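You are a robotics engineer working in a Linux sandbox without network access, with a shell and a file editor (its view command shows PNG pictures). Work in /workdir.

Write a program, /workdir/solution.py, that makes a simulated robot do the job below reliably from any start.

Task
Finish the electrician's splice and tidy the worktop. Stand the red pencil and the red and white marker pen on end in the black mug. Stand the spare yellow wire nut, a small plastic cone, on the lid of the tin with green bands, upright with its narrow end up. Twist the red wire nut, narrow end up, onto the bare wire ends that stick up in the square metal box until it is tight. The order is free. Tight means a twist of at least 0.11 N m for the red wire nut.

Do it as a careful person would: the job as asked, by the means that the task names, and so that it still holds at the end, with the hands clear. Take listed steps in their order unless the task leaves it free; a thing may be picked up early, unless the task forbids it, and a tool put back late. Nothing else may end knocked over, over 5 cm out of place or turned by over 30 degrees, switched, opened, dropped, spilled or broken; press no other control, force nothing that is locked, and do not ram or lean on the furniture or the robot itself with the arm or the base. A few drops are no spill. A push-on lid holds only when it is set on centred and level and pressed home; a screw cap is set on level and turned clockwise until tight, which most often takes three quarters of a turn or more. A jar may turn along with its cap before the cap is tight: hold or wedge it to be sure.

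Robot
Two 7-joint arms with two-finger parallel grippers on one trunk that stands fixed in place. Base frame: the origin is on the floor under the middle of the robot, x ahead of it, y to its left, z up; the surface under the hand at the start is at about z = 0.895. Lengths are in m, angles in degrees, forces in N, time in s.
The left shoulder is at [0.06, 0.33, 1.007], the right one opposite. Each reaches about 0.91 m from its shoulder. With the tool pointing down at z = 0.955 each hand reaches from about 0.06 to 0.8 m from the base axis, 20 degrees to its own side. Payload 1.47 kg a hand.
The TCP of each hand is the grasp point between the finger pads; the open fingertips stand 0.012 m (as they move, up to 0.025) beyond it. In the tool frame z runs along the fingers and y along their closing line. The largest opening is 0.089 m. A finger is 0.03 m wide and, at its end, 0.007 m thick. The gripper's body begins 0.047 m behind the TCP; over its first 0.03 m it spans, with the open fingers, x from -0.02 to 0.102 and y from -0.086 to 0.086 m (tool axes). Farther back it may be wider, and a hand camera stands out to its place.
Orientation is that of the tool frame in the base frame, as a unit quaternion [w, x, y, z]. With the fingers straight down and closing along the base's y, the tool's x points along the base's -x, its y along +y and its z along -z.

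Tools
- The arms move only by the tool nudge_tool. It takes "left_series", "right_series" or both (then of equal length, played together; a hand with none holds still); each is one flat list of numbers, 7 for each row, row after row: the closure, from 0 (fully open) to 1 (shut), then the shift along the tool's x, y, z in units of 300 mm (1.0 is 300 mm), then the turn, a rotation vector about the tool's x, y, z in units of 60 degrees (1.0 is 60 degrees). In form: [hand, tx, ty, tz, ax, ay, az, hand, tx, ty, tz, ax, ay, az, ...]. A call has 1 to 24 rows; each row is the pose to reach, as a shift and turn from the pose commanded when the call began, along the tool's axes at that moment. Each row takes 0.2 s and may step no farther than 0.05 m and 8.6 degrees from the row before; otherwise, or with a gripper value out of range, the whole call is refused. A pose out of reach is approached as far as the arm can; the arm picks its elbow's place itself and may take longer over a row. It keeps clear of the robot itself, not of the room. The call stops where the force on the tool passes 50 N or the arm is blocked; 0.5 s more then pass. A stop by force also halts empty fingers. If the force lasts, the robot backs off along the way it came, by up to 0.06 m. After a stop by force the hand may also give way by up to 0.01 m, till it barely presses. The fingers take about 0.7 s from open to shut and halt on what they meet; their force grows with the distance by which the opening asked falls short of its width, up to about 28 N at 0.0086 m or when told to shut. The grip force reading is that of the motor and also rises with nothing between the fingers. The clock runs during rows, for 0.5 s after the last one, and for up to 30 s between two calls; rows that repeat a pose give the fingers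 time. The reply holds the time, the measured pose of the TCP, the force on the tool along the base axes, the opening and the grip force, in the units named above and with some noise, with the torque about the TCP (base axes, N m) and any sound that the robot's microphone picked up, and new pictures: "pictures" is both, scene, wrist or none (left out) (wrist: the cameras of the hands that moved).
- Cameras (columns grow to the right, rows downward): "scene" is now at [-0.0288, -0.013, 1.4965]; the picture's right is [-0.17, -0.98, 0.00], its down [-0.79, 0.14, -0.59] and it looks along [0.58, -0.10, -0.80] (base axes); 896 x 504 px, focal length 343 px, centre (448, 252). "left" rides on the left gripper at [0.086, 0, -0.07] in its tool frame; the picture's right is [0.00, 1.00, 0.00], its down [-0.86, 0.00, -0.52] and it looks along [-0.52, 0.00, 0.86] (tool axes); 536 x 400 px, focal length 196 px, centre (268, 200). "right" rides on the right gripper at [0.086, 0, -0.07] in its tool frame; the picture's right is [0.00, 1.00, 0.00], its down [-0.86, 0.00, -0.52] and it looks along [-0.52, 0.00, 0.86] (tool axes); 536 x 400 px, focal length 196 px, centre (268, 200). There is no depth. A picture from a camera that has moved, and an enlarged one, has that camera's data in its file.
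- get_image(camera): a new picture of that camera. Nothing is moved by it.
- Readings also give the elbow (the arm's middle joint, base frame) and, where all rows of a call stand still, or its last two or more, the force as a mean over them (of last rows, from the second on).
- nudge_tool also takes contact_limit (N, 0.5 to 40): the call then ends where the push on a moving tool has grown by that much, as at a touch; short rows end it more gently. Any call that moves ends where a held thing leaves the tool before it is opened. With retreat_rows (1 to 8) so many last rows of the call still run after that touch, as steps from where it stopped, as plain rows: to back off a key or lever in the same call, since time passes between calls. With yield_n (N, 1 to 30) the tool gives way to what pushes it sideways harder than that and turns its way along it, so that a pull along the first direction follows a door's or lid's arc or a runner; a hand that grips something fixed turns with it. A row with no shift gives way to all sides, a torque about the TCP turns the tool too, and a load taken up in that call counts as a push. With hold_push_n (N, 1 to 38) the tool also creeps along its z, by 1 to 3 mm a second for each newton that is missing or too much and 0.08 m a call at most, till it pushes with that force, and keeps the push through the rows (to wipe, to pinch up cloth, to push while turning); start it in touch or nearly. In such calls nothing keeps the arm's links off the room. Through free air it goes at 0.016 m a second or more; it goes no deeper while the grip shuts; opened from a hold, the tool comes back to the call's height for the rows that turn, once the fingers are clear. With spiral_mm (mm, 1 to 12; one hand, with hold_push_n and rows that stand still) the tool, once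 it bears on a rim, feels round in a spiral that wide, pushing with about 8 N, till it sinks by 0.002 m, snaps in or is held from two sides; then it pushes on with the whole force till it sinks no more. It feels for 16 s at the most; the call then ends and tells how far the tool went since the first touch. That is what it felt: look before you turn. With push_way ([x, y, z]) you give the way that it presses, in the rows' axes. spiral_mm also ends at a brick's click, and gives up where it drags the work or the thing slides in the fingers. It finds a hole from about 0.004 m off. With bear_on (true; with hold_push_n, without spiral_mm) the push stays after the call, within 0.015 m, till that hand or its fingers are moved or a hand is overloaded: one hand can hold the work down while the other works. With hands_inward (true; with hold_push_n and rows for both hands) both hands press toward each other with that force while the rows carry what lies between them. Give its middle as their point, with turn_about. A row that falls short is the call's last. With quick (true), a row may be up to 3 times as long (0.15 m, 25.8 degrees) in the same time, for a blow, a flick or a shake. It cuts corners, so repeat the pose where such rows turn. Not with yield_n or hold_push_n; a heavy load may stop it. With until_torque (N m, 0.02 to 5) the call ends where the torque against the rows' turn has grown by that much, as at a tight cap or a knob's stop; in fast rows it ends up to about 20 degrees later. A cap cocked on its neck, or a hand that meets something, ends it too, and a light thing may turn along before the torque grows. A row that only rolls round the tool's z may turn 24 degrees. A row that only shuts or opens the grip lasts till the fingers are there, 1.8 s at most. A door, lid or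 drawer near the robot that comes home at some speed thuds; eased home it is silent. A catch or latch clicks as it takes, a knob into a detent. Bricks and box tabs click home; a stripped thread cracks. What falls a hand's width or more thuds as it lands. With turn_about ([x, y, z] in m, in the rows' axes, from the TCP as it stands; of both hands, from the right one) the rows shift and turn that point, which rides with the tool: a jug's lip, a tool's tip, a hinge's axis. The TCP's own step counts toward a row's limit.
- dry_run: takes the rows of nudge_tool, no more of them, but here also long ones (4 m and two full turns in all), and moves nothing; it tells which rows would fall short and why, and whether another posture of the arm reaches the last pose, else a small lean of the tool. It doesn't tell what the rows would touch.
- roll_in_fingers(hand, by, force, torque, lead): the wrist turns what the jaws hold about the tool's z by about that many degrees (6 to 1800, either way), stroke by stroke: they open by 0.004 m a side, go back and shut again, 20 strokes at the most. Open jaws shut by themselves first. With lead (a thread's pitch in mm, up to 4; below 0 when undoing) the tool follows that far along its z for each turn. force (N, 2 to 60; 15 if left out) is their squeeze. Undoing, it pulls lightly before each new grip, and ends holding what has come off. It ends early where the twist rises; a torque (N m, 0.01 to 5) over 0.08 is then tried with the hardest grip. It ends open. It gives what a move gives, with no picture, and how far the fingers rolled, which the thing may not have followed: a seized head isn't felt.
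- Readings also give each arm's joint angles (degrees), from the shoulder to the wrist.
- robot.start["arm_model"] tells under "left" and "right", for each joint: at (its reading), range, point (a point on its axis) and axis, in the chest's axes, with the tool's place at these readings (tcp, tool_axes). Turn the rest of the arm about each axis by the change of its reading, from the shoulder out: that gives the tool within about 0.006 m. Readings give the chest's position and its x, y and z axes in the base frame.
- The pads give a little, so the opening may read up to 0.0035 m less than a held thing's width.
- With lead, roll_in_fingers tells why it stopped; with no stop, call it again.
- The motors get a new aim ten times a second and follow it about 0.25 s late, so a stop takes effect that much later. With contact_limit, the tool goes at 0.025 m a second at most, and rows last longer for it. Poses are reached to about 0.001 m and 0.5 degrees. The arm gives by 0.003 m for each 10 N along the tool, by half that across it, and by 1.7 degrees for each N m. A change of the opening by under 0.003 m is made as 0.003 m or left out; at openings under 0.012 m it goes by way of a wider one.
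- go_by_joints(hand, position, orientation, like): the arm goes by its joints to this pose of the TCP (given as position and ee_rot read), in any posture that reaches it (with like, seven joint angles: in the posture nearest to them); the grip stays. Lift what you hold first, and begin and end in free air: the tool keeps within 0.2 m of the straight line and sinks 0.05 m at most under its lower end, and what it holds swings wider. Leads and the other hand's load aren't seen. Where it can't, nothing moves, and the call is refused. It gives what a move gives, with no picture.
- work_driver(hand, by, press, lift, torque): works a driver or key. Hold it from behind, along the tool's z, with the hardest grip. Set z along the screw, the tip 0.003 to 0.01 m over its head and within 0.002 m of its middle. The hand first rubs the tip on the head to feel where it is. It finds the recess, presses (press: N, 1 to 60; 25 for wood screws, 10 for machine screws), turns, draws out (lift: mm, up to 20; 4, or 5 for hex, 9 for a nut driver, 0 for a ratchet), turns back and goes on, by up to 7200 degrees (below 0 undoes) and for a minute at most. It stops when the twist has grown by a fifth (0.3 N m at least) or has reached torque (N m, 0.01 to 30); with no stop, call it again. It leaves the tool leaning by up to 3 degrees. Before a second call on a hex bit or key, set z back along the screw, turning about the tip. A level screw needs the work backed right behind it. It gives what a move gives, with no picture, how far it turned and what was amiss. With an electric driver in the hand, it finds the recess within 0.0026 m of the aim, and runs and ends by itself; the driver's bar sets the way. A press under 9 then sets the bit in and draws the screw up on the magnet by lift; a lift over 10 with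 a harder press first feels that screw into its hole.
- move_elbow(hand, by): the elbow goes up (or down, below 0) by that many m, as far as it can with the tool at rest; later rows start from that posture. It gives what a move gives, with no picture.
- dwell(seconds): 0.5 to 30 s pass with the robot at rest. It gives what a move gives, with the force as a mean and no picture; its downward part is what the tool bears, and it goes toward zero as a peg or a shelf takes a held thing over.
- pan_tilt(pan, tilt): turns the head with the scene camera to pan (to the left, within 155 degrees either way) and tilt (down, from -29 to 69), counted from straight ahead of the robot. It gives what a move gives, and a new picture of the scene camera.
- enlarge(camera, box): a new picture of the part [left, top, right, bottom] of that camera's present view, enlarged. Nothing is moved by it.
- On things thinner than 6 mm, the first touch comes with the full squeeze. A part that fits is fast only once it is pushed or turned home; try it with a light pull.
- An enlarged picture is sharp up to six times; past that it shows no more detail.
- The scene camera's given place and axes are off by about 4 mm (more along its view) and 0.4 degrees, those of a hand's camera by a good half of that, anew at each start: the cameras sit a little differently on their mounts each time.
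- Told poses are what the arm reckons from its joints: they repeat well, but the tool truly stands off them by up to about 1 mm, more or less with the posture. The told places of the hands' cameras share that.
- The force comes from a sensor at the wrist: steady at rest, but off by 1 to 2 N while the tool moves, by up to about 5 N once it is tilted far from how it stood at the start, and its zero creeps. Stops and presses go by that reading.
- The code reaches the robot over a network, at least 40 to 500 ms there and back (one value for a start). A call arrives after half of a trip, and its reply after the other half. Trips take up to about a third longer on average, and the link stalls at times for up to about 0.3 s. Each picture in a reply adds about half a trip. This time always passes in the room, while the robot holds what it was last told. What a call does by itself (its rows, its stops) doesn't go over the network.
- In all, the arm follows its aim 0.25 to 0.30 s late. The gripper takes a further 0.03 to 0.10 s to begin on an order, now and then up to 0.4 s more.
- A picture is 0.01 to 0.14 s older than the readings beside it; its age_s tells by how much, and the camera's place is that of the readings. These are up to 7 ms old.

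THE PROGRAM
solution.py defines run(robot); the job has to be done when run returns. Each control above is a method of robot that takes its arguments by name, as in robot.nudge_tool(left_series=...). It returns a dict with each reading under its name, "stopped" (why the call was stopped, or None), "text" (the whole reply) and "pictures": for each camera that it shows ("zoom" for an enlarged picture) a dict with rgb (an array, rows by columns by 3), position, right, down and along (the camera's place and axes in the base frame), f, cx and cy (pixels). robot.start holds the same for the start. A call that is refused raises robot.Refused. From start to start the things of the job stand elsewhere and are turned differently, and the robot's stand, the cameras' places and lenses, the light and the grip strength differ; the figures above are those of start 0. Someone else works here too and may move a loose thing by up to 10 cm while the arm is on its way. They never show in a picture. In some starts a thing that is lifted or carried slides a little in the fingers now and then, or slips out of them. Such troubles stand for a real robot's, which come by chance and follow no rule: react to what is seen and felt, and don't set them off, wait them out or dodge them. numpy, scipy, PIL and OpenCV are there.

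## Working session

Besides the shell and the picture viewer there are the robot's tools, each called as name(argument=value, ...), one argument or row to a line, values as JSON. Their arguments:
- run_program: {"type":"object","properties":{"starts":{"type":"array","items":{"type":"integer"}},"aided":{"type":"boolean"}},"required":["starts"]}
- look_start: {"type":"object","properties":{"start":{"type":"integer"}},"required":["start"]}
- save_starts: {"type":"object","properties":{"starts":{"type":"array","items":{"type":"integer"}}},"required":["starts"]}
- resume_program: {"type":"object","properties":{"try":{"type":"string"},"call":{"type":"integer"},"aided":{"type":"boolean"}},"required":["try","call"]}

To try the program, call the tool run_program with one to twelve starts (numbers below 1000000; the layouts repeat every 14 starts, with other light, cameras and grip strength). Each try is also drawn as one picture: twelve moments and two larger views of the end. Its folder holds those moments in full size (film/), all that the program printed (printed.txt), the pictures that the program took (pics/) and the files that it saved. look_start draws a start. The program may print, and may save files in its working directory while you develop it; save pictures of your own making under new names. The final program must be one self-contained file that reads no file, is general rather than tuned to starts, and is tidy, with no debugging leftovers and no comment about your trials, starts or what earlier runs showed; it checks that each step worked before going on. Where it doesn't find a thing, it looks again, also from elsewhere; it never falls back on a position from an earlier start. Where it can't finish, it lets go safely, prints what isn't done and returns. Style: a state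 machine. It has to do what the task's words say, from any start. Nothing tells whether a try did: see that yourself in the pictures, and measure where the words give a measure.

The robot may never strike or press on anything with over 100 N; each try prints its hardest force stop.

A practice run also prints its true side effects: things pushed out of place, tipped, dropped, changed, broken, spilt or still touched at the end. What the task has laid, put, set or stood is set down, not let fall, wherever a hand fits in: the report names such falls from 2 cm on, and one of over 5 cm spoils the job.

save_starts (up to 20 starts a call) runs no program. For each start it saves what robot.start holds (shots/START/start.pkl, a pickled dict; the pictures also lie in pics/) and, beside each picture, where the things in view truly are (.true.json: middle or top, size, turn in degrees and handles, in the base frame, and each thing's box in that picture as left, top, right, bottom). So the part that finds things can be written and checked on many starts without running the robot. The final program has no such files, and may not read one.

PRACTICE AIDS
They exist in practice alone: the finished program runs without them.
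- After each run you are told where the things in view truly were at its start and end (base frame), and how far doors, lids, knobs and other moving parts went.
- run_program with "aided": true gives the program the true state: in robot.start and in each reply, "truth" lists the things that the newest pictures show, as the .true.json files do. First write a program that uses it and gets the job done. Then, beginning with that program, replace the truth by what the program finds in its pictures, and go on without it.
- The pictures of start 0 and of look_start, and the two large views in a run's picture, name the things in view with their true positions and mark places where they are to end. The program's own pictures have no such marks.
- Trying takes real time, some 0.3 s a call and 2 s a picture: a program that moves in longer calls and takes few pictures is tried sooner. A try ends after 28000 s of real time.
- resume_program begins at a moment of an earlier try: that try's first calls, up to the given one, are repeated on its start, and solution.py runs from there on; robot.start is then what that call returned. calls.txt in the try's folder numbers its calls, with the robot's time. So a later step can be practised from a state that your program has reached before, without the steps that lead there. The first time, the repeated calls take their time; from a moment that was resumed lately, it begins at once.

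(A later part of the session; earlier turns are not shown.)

```bash
cd /workdir/dev; cat p3_motion.py; cat p5_dev.py
```

```text
# ------------------------------------------------------------------- motion

class Link:
    """Passes calls to the robot and keeps its newest readings."""

    def __init__(self, robot):
        self.robot, self.readings = robot, dict(robot.start)

    def call(self, name, **arguments):
        try:
            reply = getattr(self.robot, name)(**arguments)
        except self.robot.Refused as refusal:
            raise Trouble(f"{name} was refused: {refusal}") from refusal
        self.readings.update(reply)
        return reply


class Arm:
    """One arm: its readings, the grasp of what it holds, and the ways in which the job moves it."""

    ROWS, ROW_SHIFT, ROW_TURN = 24, 0.3, 60.0
    STEP, TURN_STEP = 0.02, 7.0
    STILL = (np.zeros(3), np.zeros(3))

    def __init__(self, link, side):
        self.link, self.side = link, side
        self.model = Kinematics(link.readings["arm_model"][side], np.array(link.readings["chest position"]))
        self.closure = float(np.clip(1 - self.width / FULL_OPENING, 0, 1))
        sign = 1 if side == "left" else -1
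        self.parking = Pose.facing(-10.0 * sign).shifted([0.25, 0.62 * sign, 1.22])
        self.load = None

    def read(self, name):
        return np.array(self.link.readings[f"{self.side}_{name}"], float)

    @property
    def width(self):
        return float(self.read("width"))

    @property
    def joints(self):
        return self.read("joint angles")

    @property
    def pose(self):
        return Pose(self.read("position"), Rotation.from_quat(np.roll(self.read("ee_rot"), -1)).as_matrix())

    def rows(self, rows, **options):
        """Plays rows of shift and turn along the tool's axes; returns why it stopped, if it did."""
        series = [float(v) for shift, spin in rows
                  for v in (self.closure, *np.divide(shift, self.ROW_SHIFT), *np.divide(spin, self.ROW_TURN))]
        return self.link.call("nudge_tool", **{f"{self.side}_series": series}, **options)["stopped"]

    def head_for(self, goal, step, **options):
        """Goes straight toward a pose, as far as one call takes it; returns why it stopped, if it did."""
        shift, spin = self.pose.to_tool(goal.position), self.pose.spin_to(goal)
        count = int(max(np.linalg.norm(shift) / step, np.linalg.norm(spin) / self.TURN_STEP)) + 1
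        shares = [*np.linspace(0, 1, count + 1)[1:], 1.0][:self.ROWS]
        return self.rows([(shift * s, spin * s) for s in shares], **options)

    def move(self, goal, within=0.002, step=STEP, **options):
        """Goes straight to a pose and checks that it arrives."""
        for _ in range(4):
            stopped = self.head_for(goal, step, **options)
            if stopped:
                raise Trouble(f"the {self.side} hand was stopped: {stopped}")
            if self.pose.miss(goal) < within:
                return
        if self.pose.miss(goal) > 2 * within + 0.002:
            raise Trouble(f"the {self.side} hand fell short of its place")

    def feel(self, shift, force=2.0, step=0.002):
        """Creeps along a shift until it touches something; tells whether it did."""
        goal = self.pose.shifted(shift)
        for _ in range(int(np.linalg.norm(shift) / step / self.ROWS) + 1):
            if self.head_for(goal, step, contact_limit=force):
                return True
        return False

    def open_to(self, opening):
        self.closure = float(np.clip(1 - opening / FULL_OPENING, 0, 1))
        self.rows([self.STILL] * 2)

    def swing(self, joints, splits=2):
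        """Goes to a posture by the joints; where the robot declines that, by halves, and at last straight."""
        pose = self.model.shape(joints)[0]
        quaternion = np.roll(Rotation.from_matrix(pose.axes).as_quat(), 1)
        try:
            stopped = self.link.call("go_by_joints", hand=self.side, position=pose.position.tolist(),
                                     orientation=quaternion.tolist(), like=joints.tolist())["stopped"]
        except Trouble:
            if not splits:
                return self.move(pose, 0.01)
            self.swing((self.joints + joints) / 2, splits - 1)
            return self.swing(joints, splits - 1)
        if stopped:
            raise Trouble(f"the {self.side} arm was stopped: {stopped}")


# ----------------------------------------------------------------- planning

@dataclass
class Grasp:
    """Where the hand shuts on a thing; the thing, and the way along it that is to point up, are in the tool frame."""
    pose: Pose
    opening: float
    held: Thing
    up: np.ndarray
    cost: float = 0.0
    misses: int = 0  # how often its delivery has failed

    @property
    def name(self):
        return self.held.name

    @property
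    def foot(self):
        return self.held.centre - self.up * self.held.length / 2

    def carried(self, pose):
        return Thing(self.name, pose.to_base(self.held.centre), pose.axes @ self.held.axis)

    @property
    def was_upright(self):
        return self.carried(self.pose).upright

    @property
    def stands_nut(self):
        """Whether it holds a nut so that the hand can stand it on its base."""
        return self.name in NUTS and (self.was_upright or self.pose.tilt > 40)

    @property
    def footprint(self):
        """Points under and closely round the open fingertips."""
        aside = self.opening / 2 + np.linspace(-0.003, 0.012, 6)
        return self.pose.to_base(grid(np.linspace(-0.017, 0.017, 9), [*aside, *-aside], [finger_reach(self.opening)]))

    def standing(self, foot, yaw, lean=0.0):
        """The tool pose that stands the thing on a point, leaning away from the hand."""
        tilt = np.degrees(np.arctan2(self.up[0], -self.up[2]))
        return Pose.facing(yaw, tilt - np.sign(tilt) * lean).with_point(self.foot, foot)


def hover(pose, height=0.045):
    return pose.shifted(UP * height)


def cheapest(options, default=(np.inf, None)):
    """Of tuples that begin with a cost, the one that costs least."""
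    return min(options, key=lambda option: option[0], default=default)


class Planner:
    """Chooses viewpoints, grasps, places and routes that are in reach and keep clear of the known things."""

    CRUISE = 0.135  # above the table, for whatever travels far
    LINK_RADIUS, ELBOW_ROOM = 0.055, 0.17  # of a link; between the middles of two parts of the robot
    MAST = grid([-0.03], [0.0], np.arange(0.9, 1.55, 0.05))
    EYE = np.array([0.086, 0.0, -0.07])  # the hand's camera in the tool frame
    SWING = np.array([45.0, 45, 45, 45, 60, 60, 100])  # the most that each joint turns in one call
    HOLD = {"marker": 0.052, "pencil": 0.056}  # how far from its middle a pen is held

    def __init__(self, things, arms):
        self.things, self.rest_of_robot, self.front = things, {}, WORKTOP[0, 0]
        for arm, other in itertools.permutations(arms):
            parked = other.model.shape(other.model.posture(other.parking)[0])
            self.rest_of_robot[arm] = np.vstack([self.MAST, other.model.shoulder, self.spine(parked)])

    @staticmethod
    def spine(shape):
        """Points along the middle of a whole arm, down to the TCP."""
        pose, links = shape
        return np.vstack([links, pose.to_base(np.outer(np.linspace(-0.2, 0.0, 5), UP))])

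    def others(self, *names):
        return [thing for name, thing in self.things.items() if name not in names]

    @staticmethod
    def gap(points, things):
        return np.min([t.distance(points).min(-1) for t in things] + [np.ones(points.shape[:-2])], 0)

    def clearance(self, arm, shapes, opening, things, load=None):
        """For each shape of an arm, the least gap that arm, hand and load leave while the other arm is parked."""
        hand = hand_points(round(opening, 3))
        fingers, body = (np.array([pose.to_base(points) for pose, _ in shapes]) for points in hand)
        links = np.array([points for _, points in shapes])
        gaps = [self.gap(fingers, things), self.gap(body, things), body[..., 2].min(1) - TABLE,
                np.minimum(self.gap(links, things), links[..., 2].min(1) - TABLE) - self.LINK_RADIUS,
                [cdist(self.spine(shape), self.rest_of_robot[arm]).min() - self.ELBOW_ROOM for shape in shapes]]
        if load:
            shaft = np.linspace(*load.held.ends, 12)
            gaps.append(self.gap(np.array([pose.to_base(shaft) for pose, _ in shapes]), things) - load.held.radius)
        return np.min(gaps, 0)

    def cost(self, arm, poses, opening, things, room=0.025, load=None):
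        """How strained the arm is and how short of room in the worst of the poses; infinite if one can't be taken."""
        shapes, strains = [], []
        for pose in poses:
            joints, strain = arm.model.posture(pose)
            if joints is None:
                return np.inf
            shapes.append(arm.model.shape(joints))
            strains.append(strain)
        gap = self.clearance(arm, shapes, opening, things, load).min()
        return np.inf if gap < 0.001 else max(strains) + 6 * max(0.0, 1 - gap / room) ** 2

    def viewpoint(self, arm, spot, name, slant, side):
        """The cost and the pose from which the hand's camera best looks at a spot, slanting by about so much.

        A side of 1 or -1 asks for a look from that side. A load is kept over the bench.
        """
        blockers, options = [t for t in self.others(name) if t.name in VESSELS], []
        twists = side * np.array([60, 90, 120]) if side else (0, 45, -45, 90, -90, 135, -135)
        for twist, more, height in itertools.product(twists, (0, -10, 12, 25), (0.28, 0.36)):
            yaw = arm.model.outward(spot) + twist
            eye = at_height(spot, TABLE) + height * (UP - heading(yaw) * np.tan(np.radians(slant + more)))
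            pose = Pose.facing(yaw, 15 + slant + more).with_point(self.EYE, eye)
            cost = self.cost(arm, [pose], arm.width, self.others(), 0.04, arm.load)
            if np.isfinite(cost):
                cost += 10 * hidden(eye, at_height(spot, TABLE + 0.01) + RING[::3] * 0.015, blockers)
                cost += 30 * max(0.0, self.front + 0.12 - pose.position[0]) if arm.load else 0.0
                options.append((cost + (more / 12) ** 2 + abs(twist) / 200 + 20 * (height - 0.28), pose))
        return cheapest(options)

    def route(self, arm, goal):
        """Postures on a clear way to a pose, each near enough to the one before to be reached in one swing."""
        start, (end, _) = arm.joints, arm.model.posture(goal)
        if end is None:
            raise Trouble(f"the place is out of the {arm.side} hand's reach")
        things = self.others(arm.load.name if arm.load else None)
        lowest = np.vstack([*hand_points(round(arm.width, 3)), *([arm.load.held.ends] if arm.load else [])])

        def raised(joints, height):
            pose = arm.model.shape(joints)[0]
            lift = TABLE + height - pose.to_base(lowest)[:, 2].min()
            inward = unit(level(arm.model.shoulder - pose.position))
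            options = [(*arm.model.posture(pose.shifted(UP * lift + inward * pull), joints), pull)
                       for pull in np.arange(0, 0.2, 0.025)] if lift > 0.01 else []
            best = min(options, key=lambda option: max(option[1], 4.0) + option[2], default=[None])[0]
            return [] if best is None else [best]

        def spaced(stops, step):
            return [q for a, b in zip(stops, stops[1:])
                    for q in np.linspace(a, b, int(max(abs(b - a) / step)) + 2)[1:]]

        def risk(stops):
            shapes = [arm.model.shape(q) for q in [start, *spaced(stops, self.SWING / 14)]]
            gaps = self.clearance(arm, shapes, arm.width, things, arm.load)
            if gaps.min() < min(gaps[0], gaps[-1], 0.006) - 0.002:
                return np.inf
            points = np.array([pose.to_base(lowest) for pose, _ in shapes])
            gone, left = (np.linalg.norm(points - ends, axis=2).max(1) for ends in (points[0], points[-1]))
            wanted = np.minimum(0.035, np.minimum(gaps[0] + 0.15 * gone, gaps[-1] + 0.15 * left))
            aside = np.minimum(apart(points, points[0]), apart(points, points[-1]))
            floor = TABLE + np.clip(2 * aside, 0.005, self.CRUISE)
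            return 100 * (wanted - gaps).max() + 30 * max(0.0, (floor - points[..., 2]).max())

        best, best_cost = None, np.inf
        for height in (0.0, *(self.CRUISE + np.arange(0.01, 0.2, 0.04))):
            first, last = raised(start, height), raised(end, height)
            for stops in {len(a) + 2 * len(b): [start, *a, *b, end] for a in ([], first) for b in ([], last)}.values():
                cost = risk(stops) + 0.15 * len(stops) + height
                if cost < best_cost:
                    best, best_cost = stops, cost
            if best_cost < 0.7 + height:
                break
        if best is None:
            raise Trouble(f"no clear way for the {arm.side} hand")
        return spaced(best, self.SWING)

    @staticmethod
    def grasp(thing, point, yaw, tilt, up):
        """The grasp that has a point of the thing in the middle of what the pads cover at its height."""
        endwise = abs(thing.axis @ heading(yaw + 90.0)) > 0.7
        opening = (thing.length if endwise else 2 * thing.radius) + 0.022
        depth = point[2] - thing.bottom - (0.005 if thing.upright else 0.0)
        side, t = np.sign(tilt) or 1.0, np.radians(max(abs(tilt), 0.01))
        middle = (min(depth / np.tan(t), 2 * FINGER_HALF / np.cos(t) - depth * np.tan(t)) - depth * np.tan(t)) / 2
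        corner = point - side * middle * heading(yaw) - depth * UP
        pose = Pose.facing(yaw, tilt).with_point([-side * FINGER_HALF, 0, finger_reach(opening)], corner)
        held = Thing(thing.name, pose.to_tool(thing.centre), thing.axis @ pose.axes)
        return Grasp(pose, opening, held, up @ pose.axes)

    def grasp_like(self, grasp, thing):
        """The grasp of the same kind for the thing as it is now seen."""
        before = grasp.carried(grasp.pose)
        axis = thing.axis * np.sign(thing.axis @ before.axis)
        yaw = grasp.pose.yaw + (0.0 if thing.upright else bearing(axis) - bearing(before.axis))
        pose = Pose.facing(yaw, grasp.pose.tilt).with_point(grasp.held.centre, thing.centre)
        return replace(grasp, pose=pose)

    def grasps(self, arm, thing):
        """The possible grasps of a thing. A lying nut is taken flatly to be stood up, or steeply to be laid elsewhere."""
        if thing.upright:
            tilts = (0,) if thing.name == "red nut" else (0, 15, 30, -15)
            found = [self.grasp(thing, thing.centre, yaw, tilt, UP) for yaw in range(0, 360, 15) for tilt in tilts]
        elif thing.name in PENS:
            hold = self.HOLD[thing.name]
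            found = [self.grasp(thing, thing.centre + axis * hold, bearing(-axis * np.sign(tilt)), tilt, axis)
                     for axis in (thing.axis, -thing.axis) for tilt in (-25, -10, 10, 25, 35, 45, 55)]
        else:
            baseward = bearing(-thing.axis)
            found = [self.grasp(thing, thing.centre - thing.axis * 0.004, baseward, tilt, thing.axis) for tilt in (45, 55)]
            found += [replace(self.grasp(thing, thing.centre + heading(yaw) * shift, yaw, tilt, thing.axis), cost=cost)
                      for yaw in baseward + np.arange(0, 360, 90) for tilt in (0, 20)
                      for shift, cost in ((0.0, 2.0), (-0.007, 2.4), (0.007, 2.4))]
        things = self.others(thing.name, "tin" if thing.bottom > TABLE + TIN_HEIGHT / 2 else None)
        for grasp in found:
            slant = grasp.pose.tilt / 25 if thing.upright else (grasp.pose.tilt - 40) / 50
            grasp.cost += slant ** 2 + self.cost(arm, [grasp.pose, hover(grasp.pose)], grasp.opening, things)
        return [grasp for grasp in found if np.isfinite(grasp.cost)]

    def on_tin(self, arm, grasp):
        """The cost and the pose that stands the held nut in the middle of the tin's lid."""
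        poses = [grasp.standing(self.things["tin"].top, yaw) for yaw in range(0, 360, 15)]
        things = self.others(grasp.name, "tin")
        return cheapest((self.cost(arm, [p, hover(p)], grasp.opening, things), p) for p in poses)

    def on_wire(self, arm, grasp, stroke):
        """The cost and the first pose of the best clockwise stroke that twists the held nut on the wire."""
        wire, things = self.things["box"].top, self.others(grasp.name, "box")
        yaws = arm.model.outward(wire) + np.arange(140.0, -141.0, -10.0)
        poses = [grasp.standing(wire - UP * 0.01, yaw) for yaw in yaws]
        costs = [self.cost(arm, [p, hover(p)], grasp.opening, things) for p in poses]
        span = int(stroke / 10) + 1
        return cheapest((max(costs[i:i + span]), poses[i]) for i in range(len(poses) - span + 1))

    def in_mug(self, arm, grasp, step=10, shun=()):
        """The cost and the poses, over the mug and in it, that stand the held pen on its floor."""
        mug, things = self.things["mug"], self.others(grasp.name)
        inside = [t for t in things if t.name in PENS and mug_holds(mug, t)]
        floor = mug.centre + UP * MUG_FLOOR
        rise = max([mug.top[2]] + [t.ends[:, 2].max() for t in inside]) + 0.025 - floor[2]
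        offsets = np.vstack([np.zeros(3), *(RING * r for r in (0.007, 0.013, 0.019))])
        offsets = offsets[[all(apart(floor + o, spot) > 0.012 for spot in shun) for o in offsets]]
        best = (np.inf, None, None)
        for yaw, lean in itertools.product(range(0, 360, step), (0, 10, 16)):
            pose = grasp.standing(floor, yaw, lean)
            axis = pose.axes @ grasp.up
            feet, way_up = floor - level(axis) * MUG_HEIGHT / 2 + offsets, axis * rise / axis[2]
            rooms = self.gap(feet[:, None] + np.linspace(0, way_up, 20), [mug, *inside]) - grasp.held.radius
            pose = pose.shifted(feet[rooms.argmax()] - floor)
            above = pose.shifted(way_up)
            cost = 150 * max(0.0, 0.014 - rooms.max()) + (pose.tilt / 70) ** 4 + (0.0 if lean or inside else 1.0)
            if cost < best[0]:
                cost += self.cost(arm, [pose, above], grasp.opening, things, 0.018)
            if cost < best[0]:
                best = (cost, above, pose)
        return best

    def at_rest(self, arm, grasp, spot):
        """The cost and the pose that puts the held thing down on a spot: standing, or pointing at the robot."""
        if grasp.stands_nut:
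            poses = [grasp.standing(spot, yaw, 0 if grasp.was_upright else 20) for yaw in range(0, 360, 30)]
        else:
            poses = [Pose.facing(yaw, grasp.pose.tilt).with_point(grasp.held.centre, spot + UP * grasp.held.radius)
                     for yaw in range(0, 360, 10)]
            aims = [-grasp.carried(pose).axis[0] for pose in poses]
            poses = [pose for pose, aim in zip(poses, np.abs(aims) if grasp.name in PENS else aims) if aim > 0.92]
        things, tips = self.others(grasp.name), hand_points(round(2 * grasp.held.radius, 3))[0]
        poses = [hover(p, max(0.0, TABLE - p.to_base(tips)[:, 2].min())) for p in poses]
        return cheapest((self.cost(arm, [p, hover(p)], grasp.opening, things), p) for p in poses)


# ---- development wrapper: logs, records, guards
import pickle, time, traceback, builtins
NAMES={'pencil':'pencil','marker pen':'marker','yellow wire nut':'yellow nut','red wire nut':'red nut','enamel tin':'tin','junction box':'box','mug2':'mug'}
class Budget(Exception): pass
class Rec:
    def __init__(s,robot):
        s.r=robot; s.start=robot.start; s.Refused=robot.Refused; s.n=0; s.truth={}; s.pics=[]; s.tag=''; s.src='start'; s.last=robot.start; s.job=None; s.lines=[]; s.inhand=None; s.note(robot.start,'start')
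    def log(s,*a):
        s.lines.append(f"[{s.n} t{s.last.get('t')}] "+' '.join(str(x) for x in a))
    def note(s,rep,name):
        if 't' in rep: s.last=dict(s.last,**rep)
        J=s.job
        for t in rep.get('truth',[]) or []:
            if t['name'] in NAMES:
                n=NAMES[t['name']]; old=s.truth.get(n); c=np.array(t.get('centre',t.get('top')))
                held=J and J.arm.load and J.arm.load.name==n
                if old and not held and np.linalg.norm(c-np.array(old.get('centre',old.get('top'))))>0.004: s.log('  TRUTH moved',n,old.get('centre',old.get('top')),'->',c,t['yaw'],t.get('tilt'),'since',old['at'])
                s.truth[n]=dict(t,at=s.n)
                if held and (rep.get('pictures') or {}):
                    side=J.arm.side; P=Pose(np.array(s.last[side+'_position']),Rotation.from_quat(np.roll(s.last[side+'_ee_rot'],-1)).as_matrix())
                    ax=heading(t['yaw'])*np.cos(np.radians(t['tilt']))+UP*np.sin(np.radians(t['tilt']))
                    s.log('  TRUTH in hand',n,((P.to_tool(c)-J.arm.load.held.centre)*1000).round(1),'tilt',t['tilt'],'thought',round(np.degrees(np.arcsin(np.clip(J.arm.load.carried(P).axis[2],-1,1)))),'w',s.last[side+'_width'])
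        for c,p in (rep.get('pictures') or {}).items():
            d={k:v for k,v in p.items() if k!='rgb'}; d['png']=cv2.imencode('.png',np.asarray(p['rgb'])[...,::-1])[1].tobytes()
            s.pics.append(dict(cam=c,src=getattr(s,'src',c),n=s.n,tag=s.tag,data=d,truth=dict(s.truth),things=J and {k:(t.centre,t.axis) for k,t in J.things.items()},read={k:v for k,v in s.last.items() if k.startswith(('left_','right_'))}))
        if rep.get('stopped'): s.log('  stopped',name,str(rep['stopped'])[:85])
        for k in rep:
            if 'sound' in k or 'heard' in k: s.log('  SOUND',rep[k])
    def __getattr__(s,name):
        f=getattr(s.r,name)
        def g(**kw):
            if s.n>900: raise Budget()
            s.src=kw.get('camera','scene')
            try: rep=f(**kw)
            except s.Refused as ex: s.log('  REFUSED',name,ex,np.round(kw.get('like',0)),np.round(kw.get('position',0),3)); raise
            s.n+=1; s.note(rep,name); J=s.job
            if J and J.arm.load and name=='go_by_joints':
                p=np.array(s.last[J.arm.side+'_position'])
                s.log('   carried at',p.round(3),'EDGE' if p[0]<J.bench.front+0.04 else '')
            return rep
        return g
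def run(robot):
    np.set_printoptions(precision=4,suppress=True,linewidth=200)
    rec=Rec(robot); job=Job(rec); rec.job=job
    def err(t):
        T=rec.truth.get('box' if t.name=='wire' else t.name)
        return '' if not T else f"err {((t.centre-np.array(T.get('centre',T.get('top'))))[:2]*1000).round(1)}"
    def fmt(v):
        if isinstance(v,Thing): return f"<{v.name} {v.centre.round(3)} ax {v.axis.round(2)} s{v.score:.2f} {err(v)}>"
        if isinstance(v,Pose): return f"<pose {v.position.round(3)} yaw {v.yaw:.0f} tilt {v.tilt:.0f}>"
        if isinstance(v,(tuple,list)): return '('+', '.join(fmt(x) for x in v)+')'
        return f'{v:.4f}' if isinstance(v,float) else str(v)
    def wrapm(name,state):
        f=getattr(job,name)
        def g(*a,**k):
            if state: rec.tag=name+' '+job.piece; rec.log('STATE',name,job.piece,job.arm.side,'q',job.arm.joints.round().astype(int))
            else: old=rec.tag; rec.tag=old+'/'+name
            try: r=f(*a,**k)
            except Trouble as e:
                if state: rec.log('TROUBLE',e)
                raise
            finally:
                if not state: rec.tag=old
            if name=='survey': rec.log('  things',*[fmt(t) for t in job.things.values()])
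            if name=='choose_grasp': r_=(job.arm.side,job.grasp.pose,float(job.grasp.cost),job.detour); rec.log('  grasp',fmt(r_))
            elif not state: rec.log('  ',name,fmt(r))
            return r
        setattr(job,name,g)
    for n in 'survey locate approach grip carry seat regrip twist set_on_tin put_in_mug set_down check recover finish give_up report'.split(): wrapm(n,True)
    for n in 'look_down look_at_place see_again sight_twice confirm_place choose_grasp draw_tight'.split(): wrapm(n,False)
    for arm in job.arms.values():
        def feel(*a,_f=arm.feel,_arm=arm,**k):
            r=_f(*a,**k); rec.log('   feel',r,'foot',_arm.load and _arm.pose.to_base(_arm.load.foot),fmt(_arm.pose)); return r
        arm.feel=feel
        def rows(r,_f=arm.rows,_arm=arm,**k):
            out=_f(r,**k)
            if 'hold_push_n' in k: rec.log('   push',fmt(_arm.pose),'z',_arm.pose.position[2],'tz',_arm.read('torque')[2])
            return out
        arm.rows=rows
    global best_fits
    _bf=best_fits
    def best_fits(*a,**k):
        r=_bf(*a,**k)
        if r and (any(w in rec.tag for w in('see_again',)) or r[0].name in PENS and r[0].centre[2]>TABLE+0.03): rec.log('      fit',fmt(r[0]))
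        return r
    global find
    _f=find
    def find(*a,**k):
        r=_f(*a,**k)
        if any(w in rec.tag for w in('confirm','finish')): rec.log('      find',rec.src,fmt(r[:2]))
        return r
    try: job.run()
    except Budget: print('BUDGET'); rec.log('BUDGET')
    except Exception: print(traceback.format_exc()[-700:]); rec.log(traceback.format_exc())
    finally:
        open('log.txt','w').write('\n'.join(rec.lines)+'\n'); pickle.dump(rec.pics,open('rec.pkl','wb'))
```

```bash
cd /workdir/dev; cat p1_geometry.py
```

```text
"""Twists the red wire nut onto the splice, stands the yellow one on the tin, and the two pens in the mug.

Things are found by fitting their painted shapes to the pictures: roughly with the head camera, then
closely with a hand's camera. The job itself is the state machine Job, at the end of the file.
Lengths are in metres, angles in degrees, forces in newtons.
"""

import contextlib
import copy
import functools
import itertools
from dataclasses import dataclass, field, replace

import cv2
import numpy as np
from scipy.spatial.distance import cdist
from scipy.spatial.transform import Rotation

TABLE = 0.895
WORKTOP = np.array([[0.27, -0.66], [0.83, 0.66]])  # the part of the bench that is searched
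NUT_HEIGHT, NUT_BASE, NUT_TOP = 0.026, 0.0074, 0.0042
MUG_HEIGHT, MUG_RADIUS, MUG_BORE, MUG_FLOOR = 0.095, 0.039, 0.034, 0.007
TIN_HEIGHT, TIN_RADIUS = 0.120, 0.054
BOX_HEIGHT, BOX_HALF = 0.040, 0.050
WIRE_HEIGHT, WIRE_BARE, WIRE_RADIUS = 0.072, 0.010, 0.0015
SIZES = {  # length along the axis, and radius
    "red nut": (NUT_HEIGHT, NUT_BASE), "yellow nut": (NUT_HEIGHT, NUT_BASE),
    "marker": (0.135, 0.009), "pencil": (0.172, 0.0038), "wire": (WIRE_BARE, WIRE_RADIUS),
    "tin": (2 * TIN_RADIUS, TIN_RADIUS), "mug": (2 * MUG_RADIUS, MUG_RADIUS), "box": (2 * BOX_HALF, BOX_HALF),
}
NUTS, PENS, VESSELS = ("red nut", "yellow nut"), ("marker", "pencil"), ("tin", "mug", "box")
FULL_OPENING, FINGER_HALF = 0.089, 0.015
UP = np.array([0.0, 0.0, 1.0])


class Trouble(Exception):
    """A step did not work out."""


# ----------------------------------------------------------------- geometry

def unit(v):
    return v / np.linalg.norm(v, axis=-1, keepdims=True)


def heading(angle):
    """Level unit vectors for angles counted from the base's x axis."""
    a = np.radians(angle)
    return np.stack([np.cos(a), np.sin(a), np.zeros_like(a)], -1)


def bearing(v):
    return np.degrees(np.arctan2(v[..., 1], v[..., 0]))


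def level(v):
    return np.asarray(v) * [1.0, 1.0, 0.0]


def apart(a, b):
    """The distance between points as seen from above."""
    return np.linalg.norm(level(a - b), axis=-1)


def at_height(point, z):
    return level(point) + UP * z


def turn(axis, radians):
    return Rotation.from_rotvec(np.multiply.outer(radians, axis)).as_matrix()


def grid(*axes):
    return np.array(list(itertools.product(*axes)), float)


@dataclass
class Area:
    """The part of the worktop that lies behind its front edge and within some distance of a point."""
    front: float = WORKTOP[0, 0]
    middle: np.ndarray = field(default_factory=UP.copy)
    within: float = np.inf

    def around(self, middle, within):
        return Area(self.front, middle, within)

    def holds(self, points, inset=-0.01):
        x, y = points[..., 0], points[..., 1]
        return ((x > self.front + inset) & (x < WORKTOP[1, 0]) & (y > WORKTOP[0, 1]) & (y < WORKTOP[1, 1])
                & (apart(points, self.middle) < self.within))


@dataclass
class Pose:
    """The place of the TCP and the tool's axes, as columns."""
    position: np.ndarray
    axes: np.ndarray

    @classmethod
    def facing(cls, yaw, tilt=0.0):
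        """The pose at the origin with the camera on the side of yaw and the fingers swung toward it by tilt."""
        side, t = heading(yaw), np.radians(tilt)
        x, z = side * np.cos(t) + UP * np.sin(t), side * np.sin(t) - UP * np.cos(t)
        return cls(np.zeros(3), np.stack([x, np.cross(z, x), z], 1))

    @property
    def yaw(self):
        return float(bearing(self.axes[:, 1])) + 90.0

    @property
    def tilt(self):
        return float(np.degrees(np.arctan2(self.axes[2, 0], -self.axes[2, 2])))

    def shifted(self, shift):
        return Pose(self.position + shift, self.axes)

    def with_point(self, in_tool, in_base):
        """The pose, shifted so that a point of the tool lies on a point of the room."""
        return self.shifted(in_base - self.to_base(in_tool))

    def to_base(self, points):
        return self.position + np.asarray(points) @ self.axes.T

    def to_tool(self, points):
        return (np.asarray(points) - self.position) @ self.axes

    def spin_to(self, other):
        return Rotation.from_matrix(self.axes.T @ other.axes).as_rotvec(degrees=True)

    def miss(self, other):
        """How far it is off another pose, with a degree counted as two millimetres."""
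        return max(np.linalg.norm(self.position - other.position), 0.002 * np.linalg.norm(self.spin_to(other)))


@dataclass
class Thing:
    """A thing in the base frame, and how well it fitted its last picture.

    A pen's or nut's axis runs along it, toward the nut's narrow end. A vessel's centre lies on
    the table, and its axis is level: toward the mug's handle, or along a wall of the box.
    """
    name: str
    centre: np.ndarray
    axis: np.ndarray = field(default_factory=UP.copy)
    score: float = 0.0

    @property
    def length(self):
        return SIZES[self.name][0]

    @property
    def radius(self):
        return SIZES[self.name][1]

    @property
    def ends(self):
        return self.centre + np.outer([-0.5, 0.5], self.axis) * self.length

    @property
    def upright(self):
        return abs(self.axis[2]) > 0.7

    @property
    def bottom(self):
        """The height of a pen's or nut's lowest point."""
        return self.ends[:, 2].min() - (0.0 if self.upright else self.radius * (1.0 if self.name in PENS else 0.6))

    @property
    def top(self):
        """The middle of a vessel's top."""
        return self.centre + UP * {"tin": TIN_HEIGHT, "mug": MUG_HEIGHT, "box": WIRE_HEIGHT}[self.name]

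    def shifted(self, shift):
        return replace(self, centre=self.centre + shift)

    def with_ends(self, first, second):
        axis = unit(second - first)
        return replace(self, centre=(first + second) / 2, axis=axis)

    def distance(self, points):
        """How far points are from the thing's surface; below zero inside."""
        d = points - self.centre
        along = d @ self.axis
        if self.name not in VESSELS:
            nearest = np.clip(along, -self.length / 2, self.length / 2)[..., None] * self.axis
            return np.linalg.norm(d - nearest, axis=-1) - self.radius
        radial, across, z = np.hypot(d[..., 0], d[..., 1]), d @ np.cross(UP, self.axis), d[..., 2]

        def solid(aside, above):
            return np.minimum(np.maximum(aside, above), 0) + np.hypot(np.maximum(aside, 0), np.maximum(above, 0))

        if self.name == "tin":
            return solid(radial - TIN_RADIUS, z - TIN_HEIGHT)
        if self.name == "mug":
            wall = solid(np.maximum(radial - MUG_RADIUS, MUG_BORE - radial), z - MUG_HEIGHT)
            handle = solid(np.maximum(abs(along - 0.057) - 0.021, abs(across) - 0.009), z - MUG_HEIGHT + 0.005)
            return np.minimum(wall, handle)
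        walls = solid(abs(np.maximum(abs(along), abs(across)) - BOX_HALF + 0.002) - 0.002, z - BOX_HEIGHT)
        return np.minimum(walls, solid(radial - 0.005, z - WIRE_HEIGHT))


def finger_reach(opening):
    """How far the fingertips stand beyond the TCP."""
    return float(np.interp(opening, [0, 0.018, 0.027, 0.044, 0.062, FULL_OPENING],
                           [0.0244, 0.0252, 0.0251, 0.0237, 0.0206, 0.012]))


@functools.lru_cache
def hand_points(opening):
    """Points on the hand in the tool frame: those of the finger ends, and those of the rest."""
    tip, half, xs = finger_reach(opening), opening / 2, [-FINGER_HALF, 0, FINGER_HALF]

    def both(y):
        return [-y, y]

    fingers = np.vstack([grid(xs, both(half) + both(half + 0.007), [tip, tip - 0.009]),
                         grid(xs, both(half + 0.013), [tip - 0.018, tip - 0.03])])
    rest = [grid(xs, both(half + 0.02), [tip - 0.038, tip - 0.05]),
            grid(xs, both(0.04 + 0.4 * opening), [-0.036]),
            grid([-0.02, 0.02], both(0.058 + 0.32 * opening), [-0.047, -0.062, -0.077]),
            grid([-0.022, 0, 0.022], np.linspace(-0.05, 0.05, 7), [-0.047]),
            grid([0.07, 0.086, 0.102], [-0.017, 0, 0.017], [-0.049, -0.07, -0.095]),
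            grid([0.05, 0.07], [0], [-0.08, -0.11, -0.14])]
    for z, x in ((-0.065, 0.028), (-0.085, 0.033), (-0.11, 0.038), (-0.14, 0.04)):
        rest += [grid(both(x), np.linspace(-0.045, 0.045, 5), [z]), grid([0], both(0.055), [z])]
    for z in (-0.17, -0.2, -0.23, -0.26):
        rest.append(heading(np.arange(0, 360, 45.0)) * 0.047 + UP * z)
    return fingers, np.vstack(rest)


def hand_screens(opening):
    """The two fingers and the palm as convex sets of points in the tool frame."""
    points = np.vstack(hand_points(opening))
    x, y, z = points.T
    palm = points[(z < -0.04) & (z > -0.08) & (x < 0.04)]
    roots = grid([-FINGER_HALF, FINGER_HALF], [0.012, 0.06], [-0.047])
    finger = np.vstack([points[(z > -0.04) & (y > 0)], roots])
    return finger, finger * [1, -1, 1], palm


class Kinematics:
    """Forward and closed-form inverse kinematics of one arm, from the robot's own model."""

    def __init__(self, model, chest):
        self.at, self.limits = np.array(model["at"]), np.array(model["range"])
        self.points, self.axes = np.array(model["point"]) + chest, unit(np.array(model["axis"]))
        self.tcp, self.tool = np.array(model["tcp"]) + chest, np.array(model["tool_axes"]).T
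        tcp, tool, points, axes = self.forward(np.zeros(7))
        self.shoulder, self.tool_zero, self.sense = points[1], np.round(tool), np.round(axes.sum(1))
        self.upper, self.fore, self.hand = np.diff([points[1], points[3], points[4], tcp], axis=0) * [1, 0, 1]

    def forward(self, joints):
        """TCP, tool axes, and a point and the axis of each joint."""
        turns = Rotation.from_rotvec(self.axes * np.radians(joints - self.at)[:, None]).as_matrix()
        rot, shift, points, axes = np.eye(3), np.zeros(3), [], []
        for point, axis, step in zip(self.points, self.axes, turns):
            points.append(rot @ point + shift)
            axes.append(rot @ axis)
            shift, rot = shift + rot @ (point - step @ point), rot @ step
        return rot @ self.tcp + shift, rot @ self.tool, np.array(points), np.array(axes)

    def shape(self, joints):
        """The tool's pose, and points along the middle of the upper arm, forearm and wrist."""
        tcp, tool, p, _ = self.forward(joints)
        links = np.linspace(p[1], p[2], 6)[2:], np.linspace(p[3], p[4], 8), np.linspace(p[4], p[6], 3)
        return Pose(tcp, tool), np.vstack(links)

    def solutions(self, pose):
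        """All postures for a pose, over a sweep of the last joint."""
        y_axis = [0, 1.0, 0]
        q7 = np.radians(np.arange(-168.0, 169.0, 3.0))
        wrist = pose.axes @ self.tool_zero.T @ turn(UP, -q7)
        span = pose.position - wrist @ self.hand - self.shoulder
        upper, fore = np.linalg.norm(self.upper), np.linalg.norm(self.fore)
        bend = ((span ** 2).sum(1) - upper ** 2 - fore ** 2) / (2 * upper * fore)
        q4 = (np.arccos(np.clip(bend, -1, 1)) + np.arctan2(self.upper[0], self.upper[2])
              - np.arctan2(self.fore[0], self.fore[2]))
        elbow = turn(y_axis, q4)
        own_span, own_fore, span = unit(self.upper + elbow @ self.fore), elbow[:, :, 2], unit(span)
        a, b = (wrist[:, :, 0] * span).sum(1), (wrist[:, :, 2] * span).sum(1)
        cone = (own_span * own_fore).sum(1) / np.hypot(a, b)
        keep = (abs(bend) < 0.9999) & (abs(cone) < 1)
        q7, wrist, span, q4, elbow, own_span, own_fore, a, b, cone = (
            v[keep] for v in (q7, wrist, span, q4, elbow, own_span, own_fore, a, b, cone))

        def frame(u, v):
            normal = unit(np.cross(u, v))
            return np.stack([u, normal, np.cross(u, normal)], 2)

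        found = []
        for side in (1, -1):
            t = np.arctan2(a, b) + side * np.arccos(cone)
            forearm = wrist[:, :, 0] * np.sin(t)[:, None] + wrist[:, :, 2] * np.cos(t)[:, None]
            arm = frame(span, forearm) @ frame(own_span, own_fore).transpose(0, 2, 1)
            rest = (arm @ elbow).transpose(0, 2, 1) @ wrist
            q5, q6 = np.arctan2(-rest[:, 0, 1], rest[:, 1, 1]), np.arctan2(-rest[:, 2, 0], rest[:, 2, 2])
            for flip in (1, -1):
                q1 = np.arctan2(flip * arm[:, 1, 2], flip * arm[:, 0, 2])
                q2 = flip * np.arccos(np.clip(arm[:, 2, 2], -1, 1))
                q3 = np.arctan2(flip * arm[:, 2, 1], -flip * arm[:, 2, 0])
                found.append(np.stack([q1, q2, q3, q4, q5, q6, q7], 1))
        joints = np.degrees(np.vstack(found)) * self.sense
        return joints[((joints > self.limits[:, 0] + 4) & (joints < self.limits[:, 1] - 4)).all(1)]

    def posture(self, pose, near=None):
        """The easiest elbow-up posture for a pose and its strain; None and infinity if out of reach."""
        q = self.solutions(pose)
        q = q[(abs(q[:, 2]) < 60) & (abs(q[:, 4]) < 125) & (q[:, 5] > 12) & (q[:, 3] > 33) & (q[:, 3] < 150)]
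        if not len(q):
            return None, np.inf
        strain = ((q[:, 2] / 45) ** 2 + (q[:, 4] / 100) ** 4 + (q[:, 6] / 160) ** 6
                  + np.maximum(0, (58 - q[:, 3]) / 15) ** 2 + np.maximum(0, (35 - q[:, 5]) / 20) ** 2
                  + np.maximum(0, (q[:, 5] - 125) / 20) ** 2)
        if near is not None:
            strain += (((q - near) / 60) ** 2).sum(1)
        return q[np.argmin(strain)], float(strain.min())

    def outward(self, point):
        """The bearing of a point from the shoulder: the tool's yaw there in the middle of the last joint's range."""
        return float(bearing(point - self.shoulder))
```

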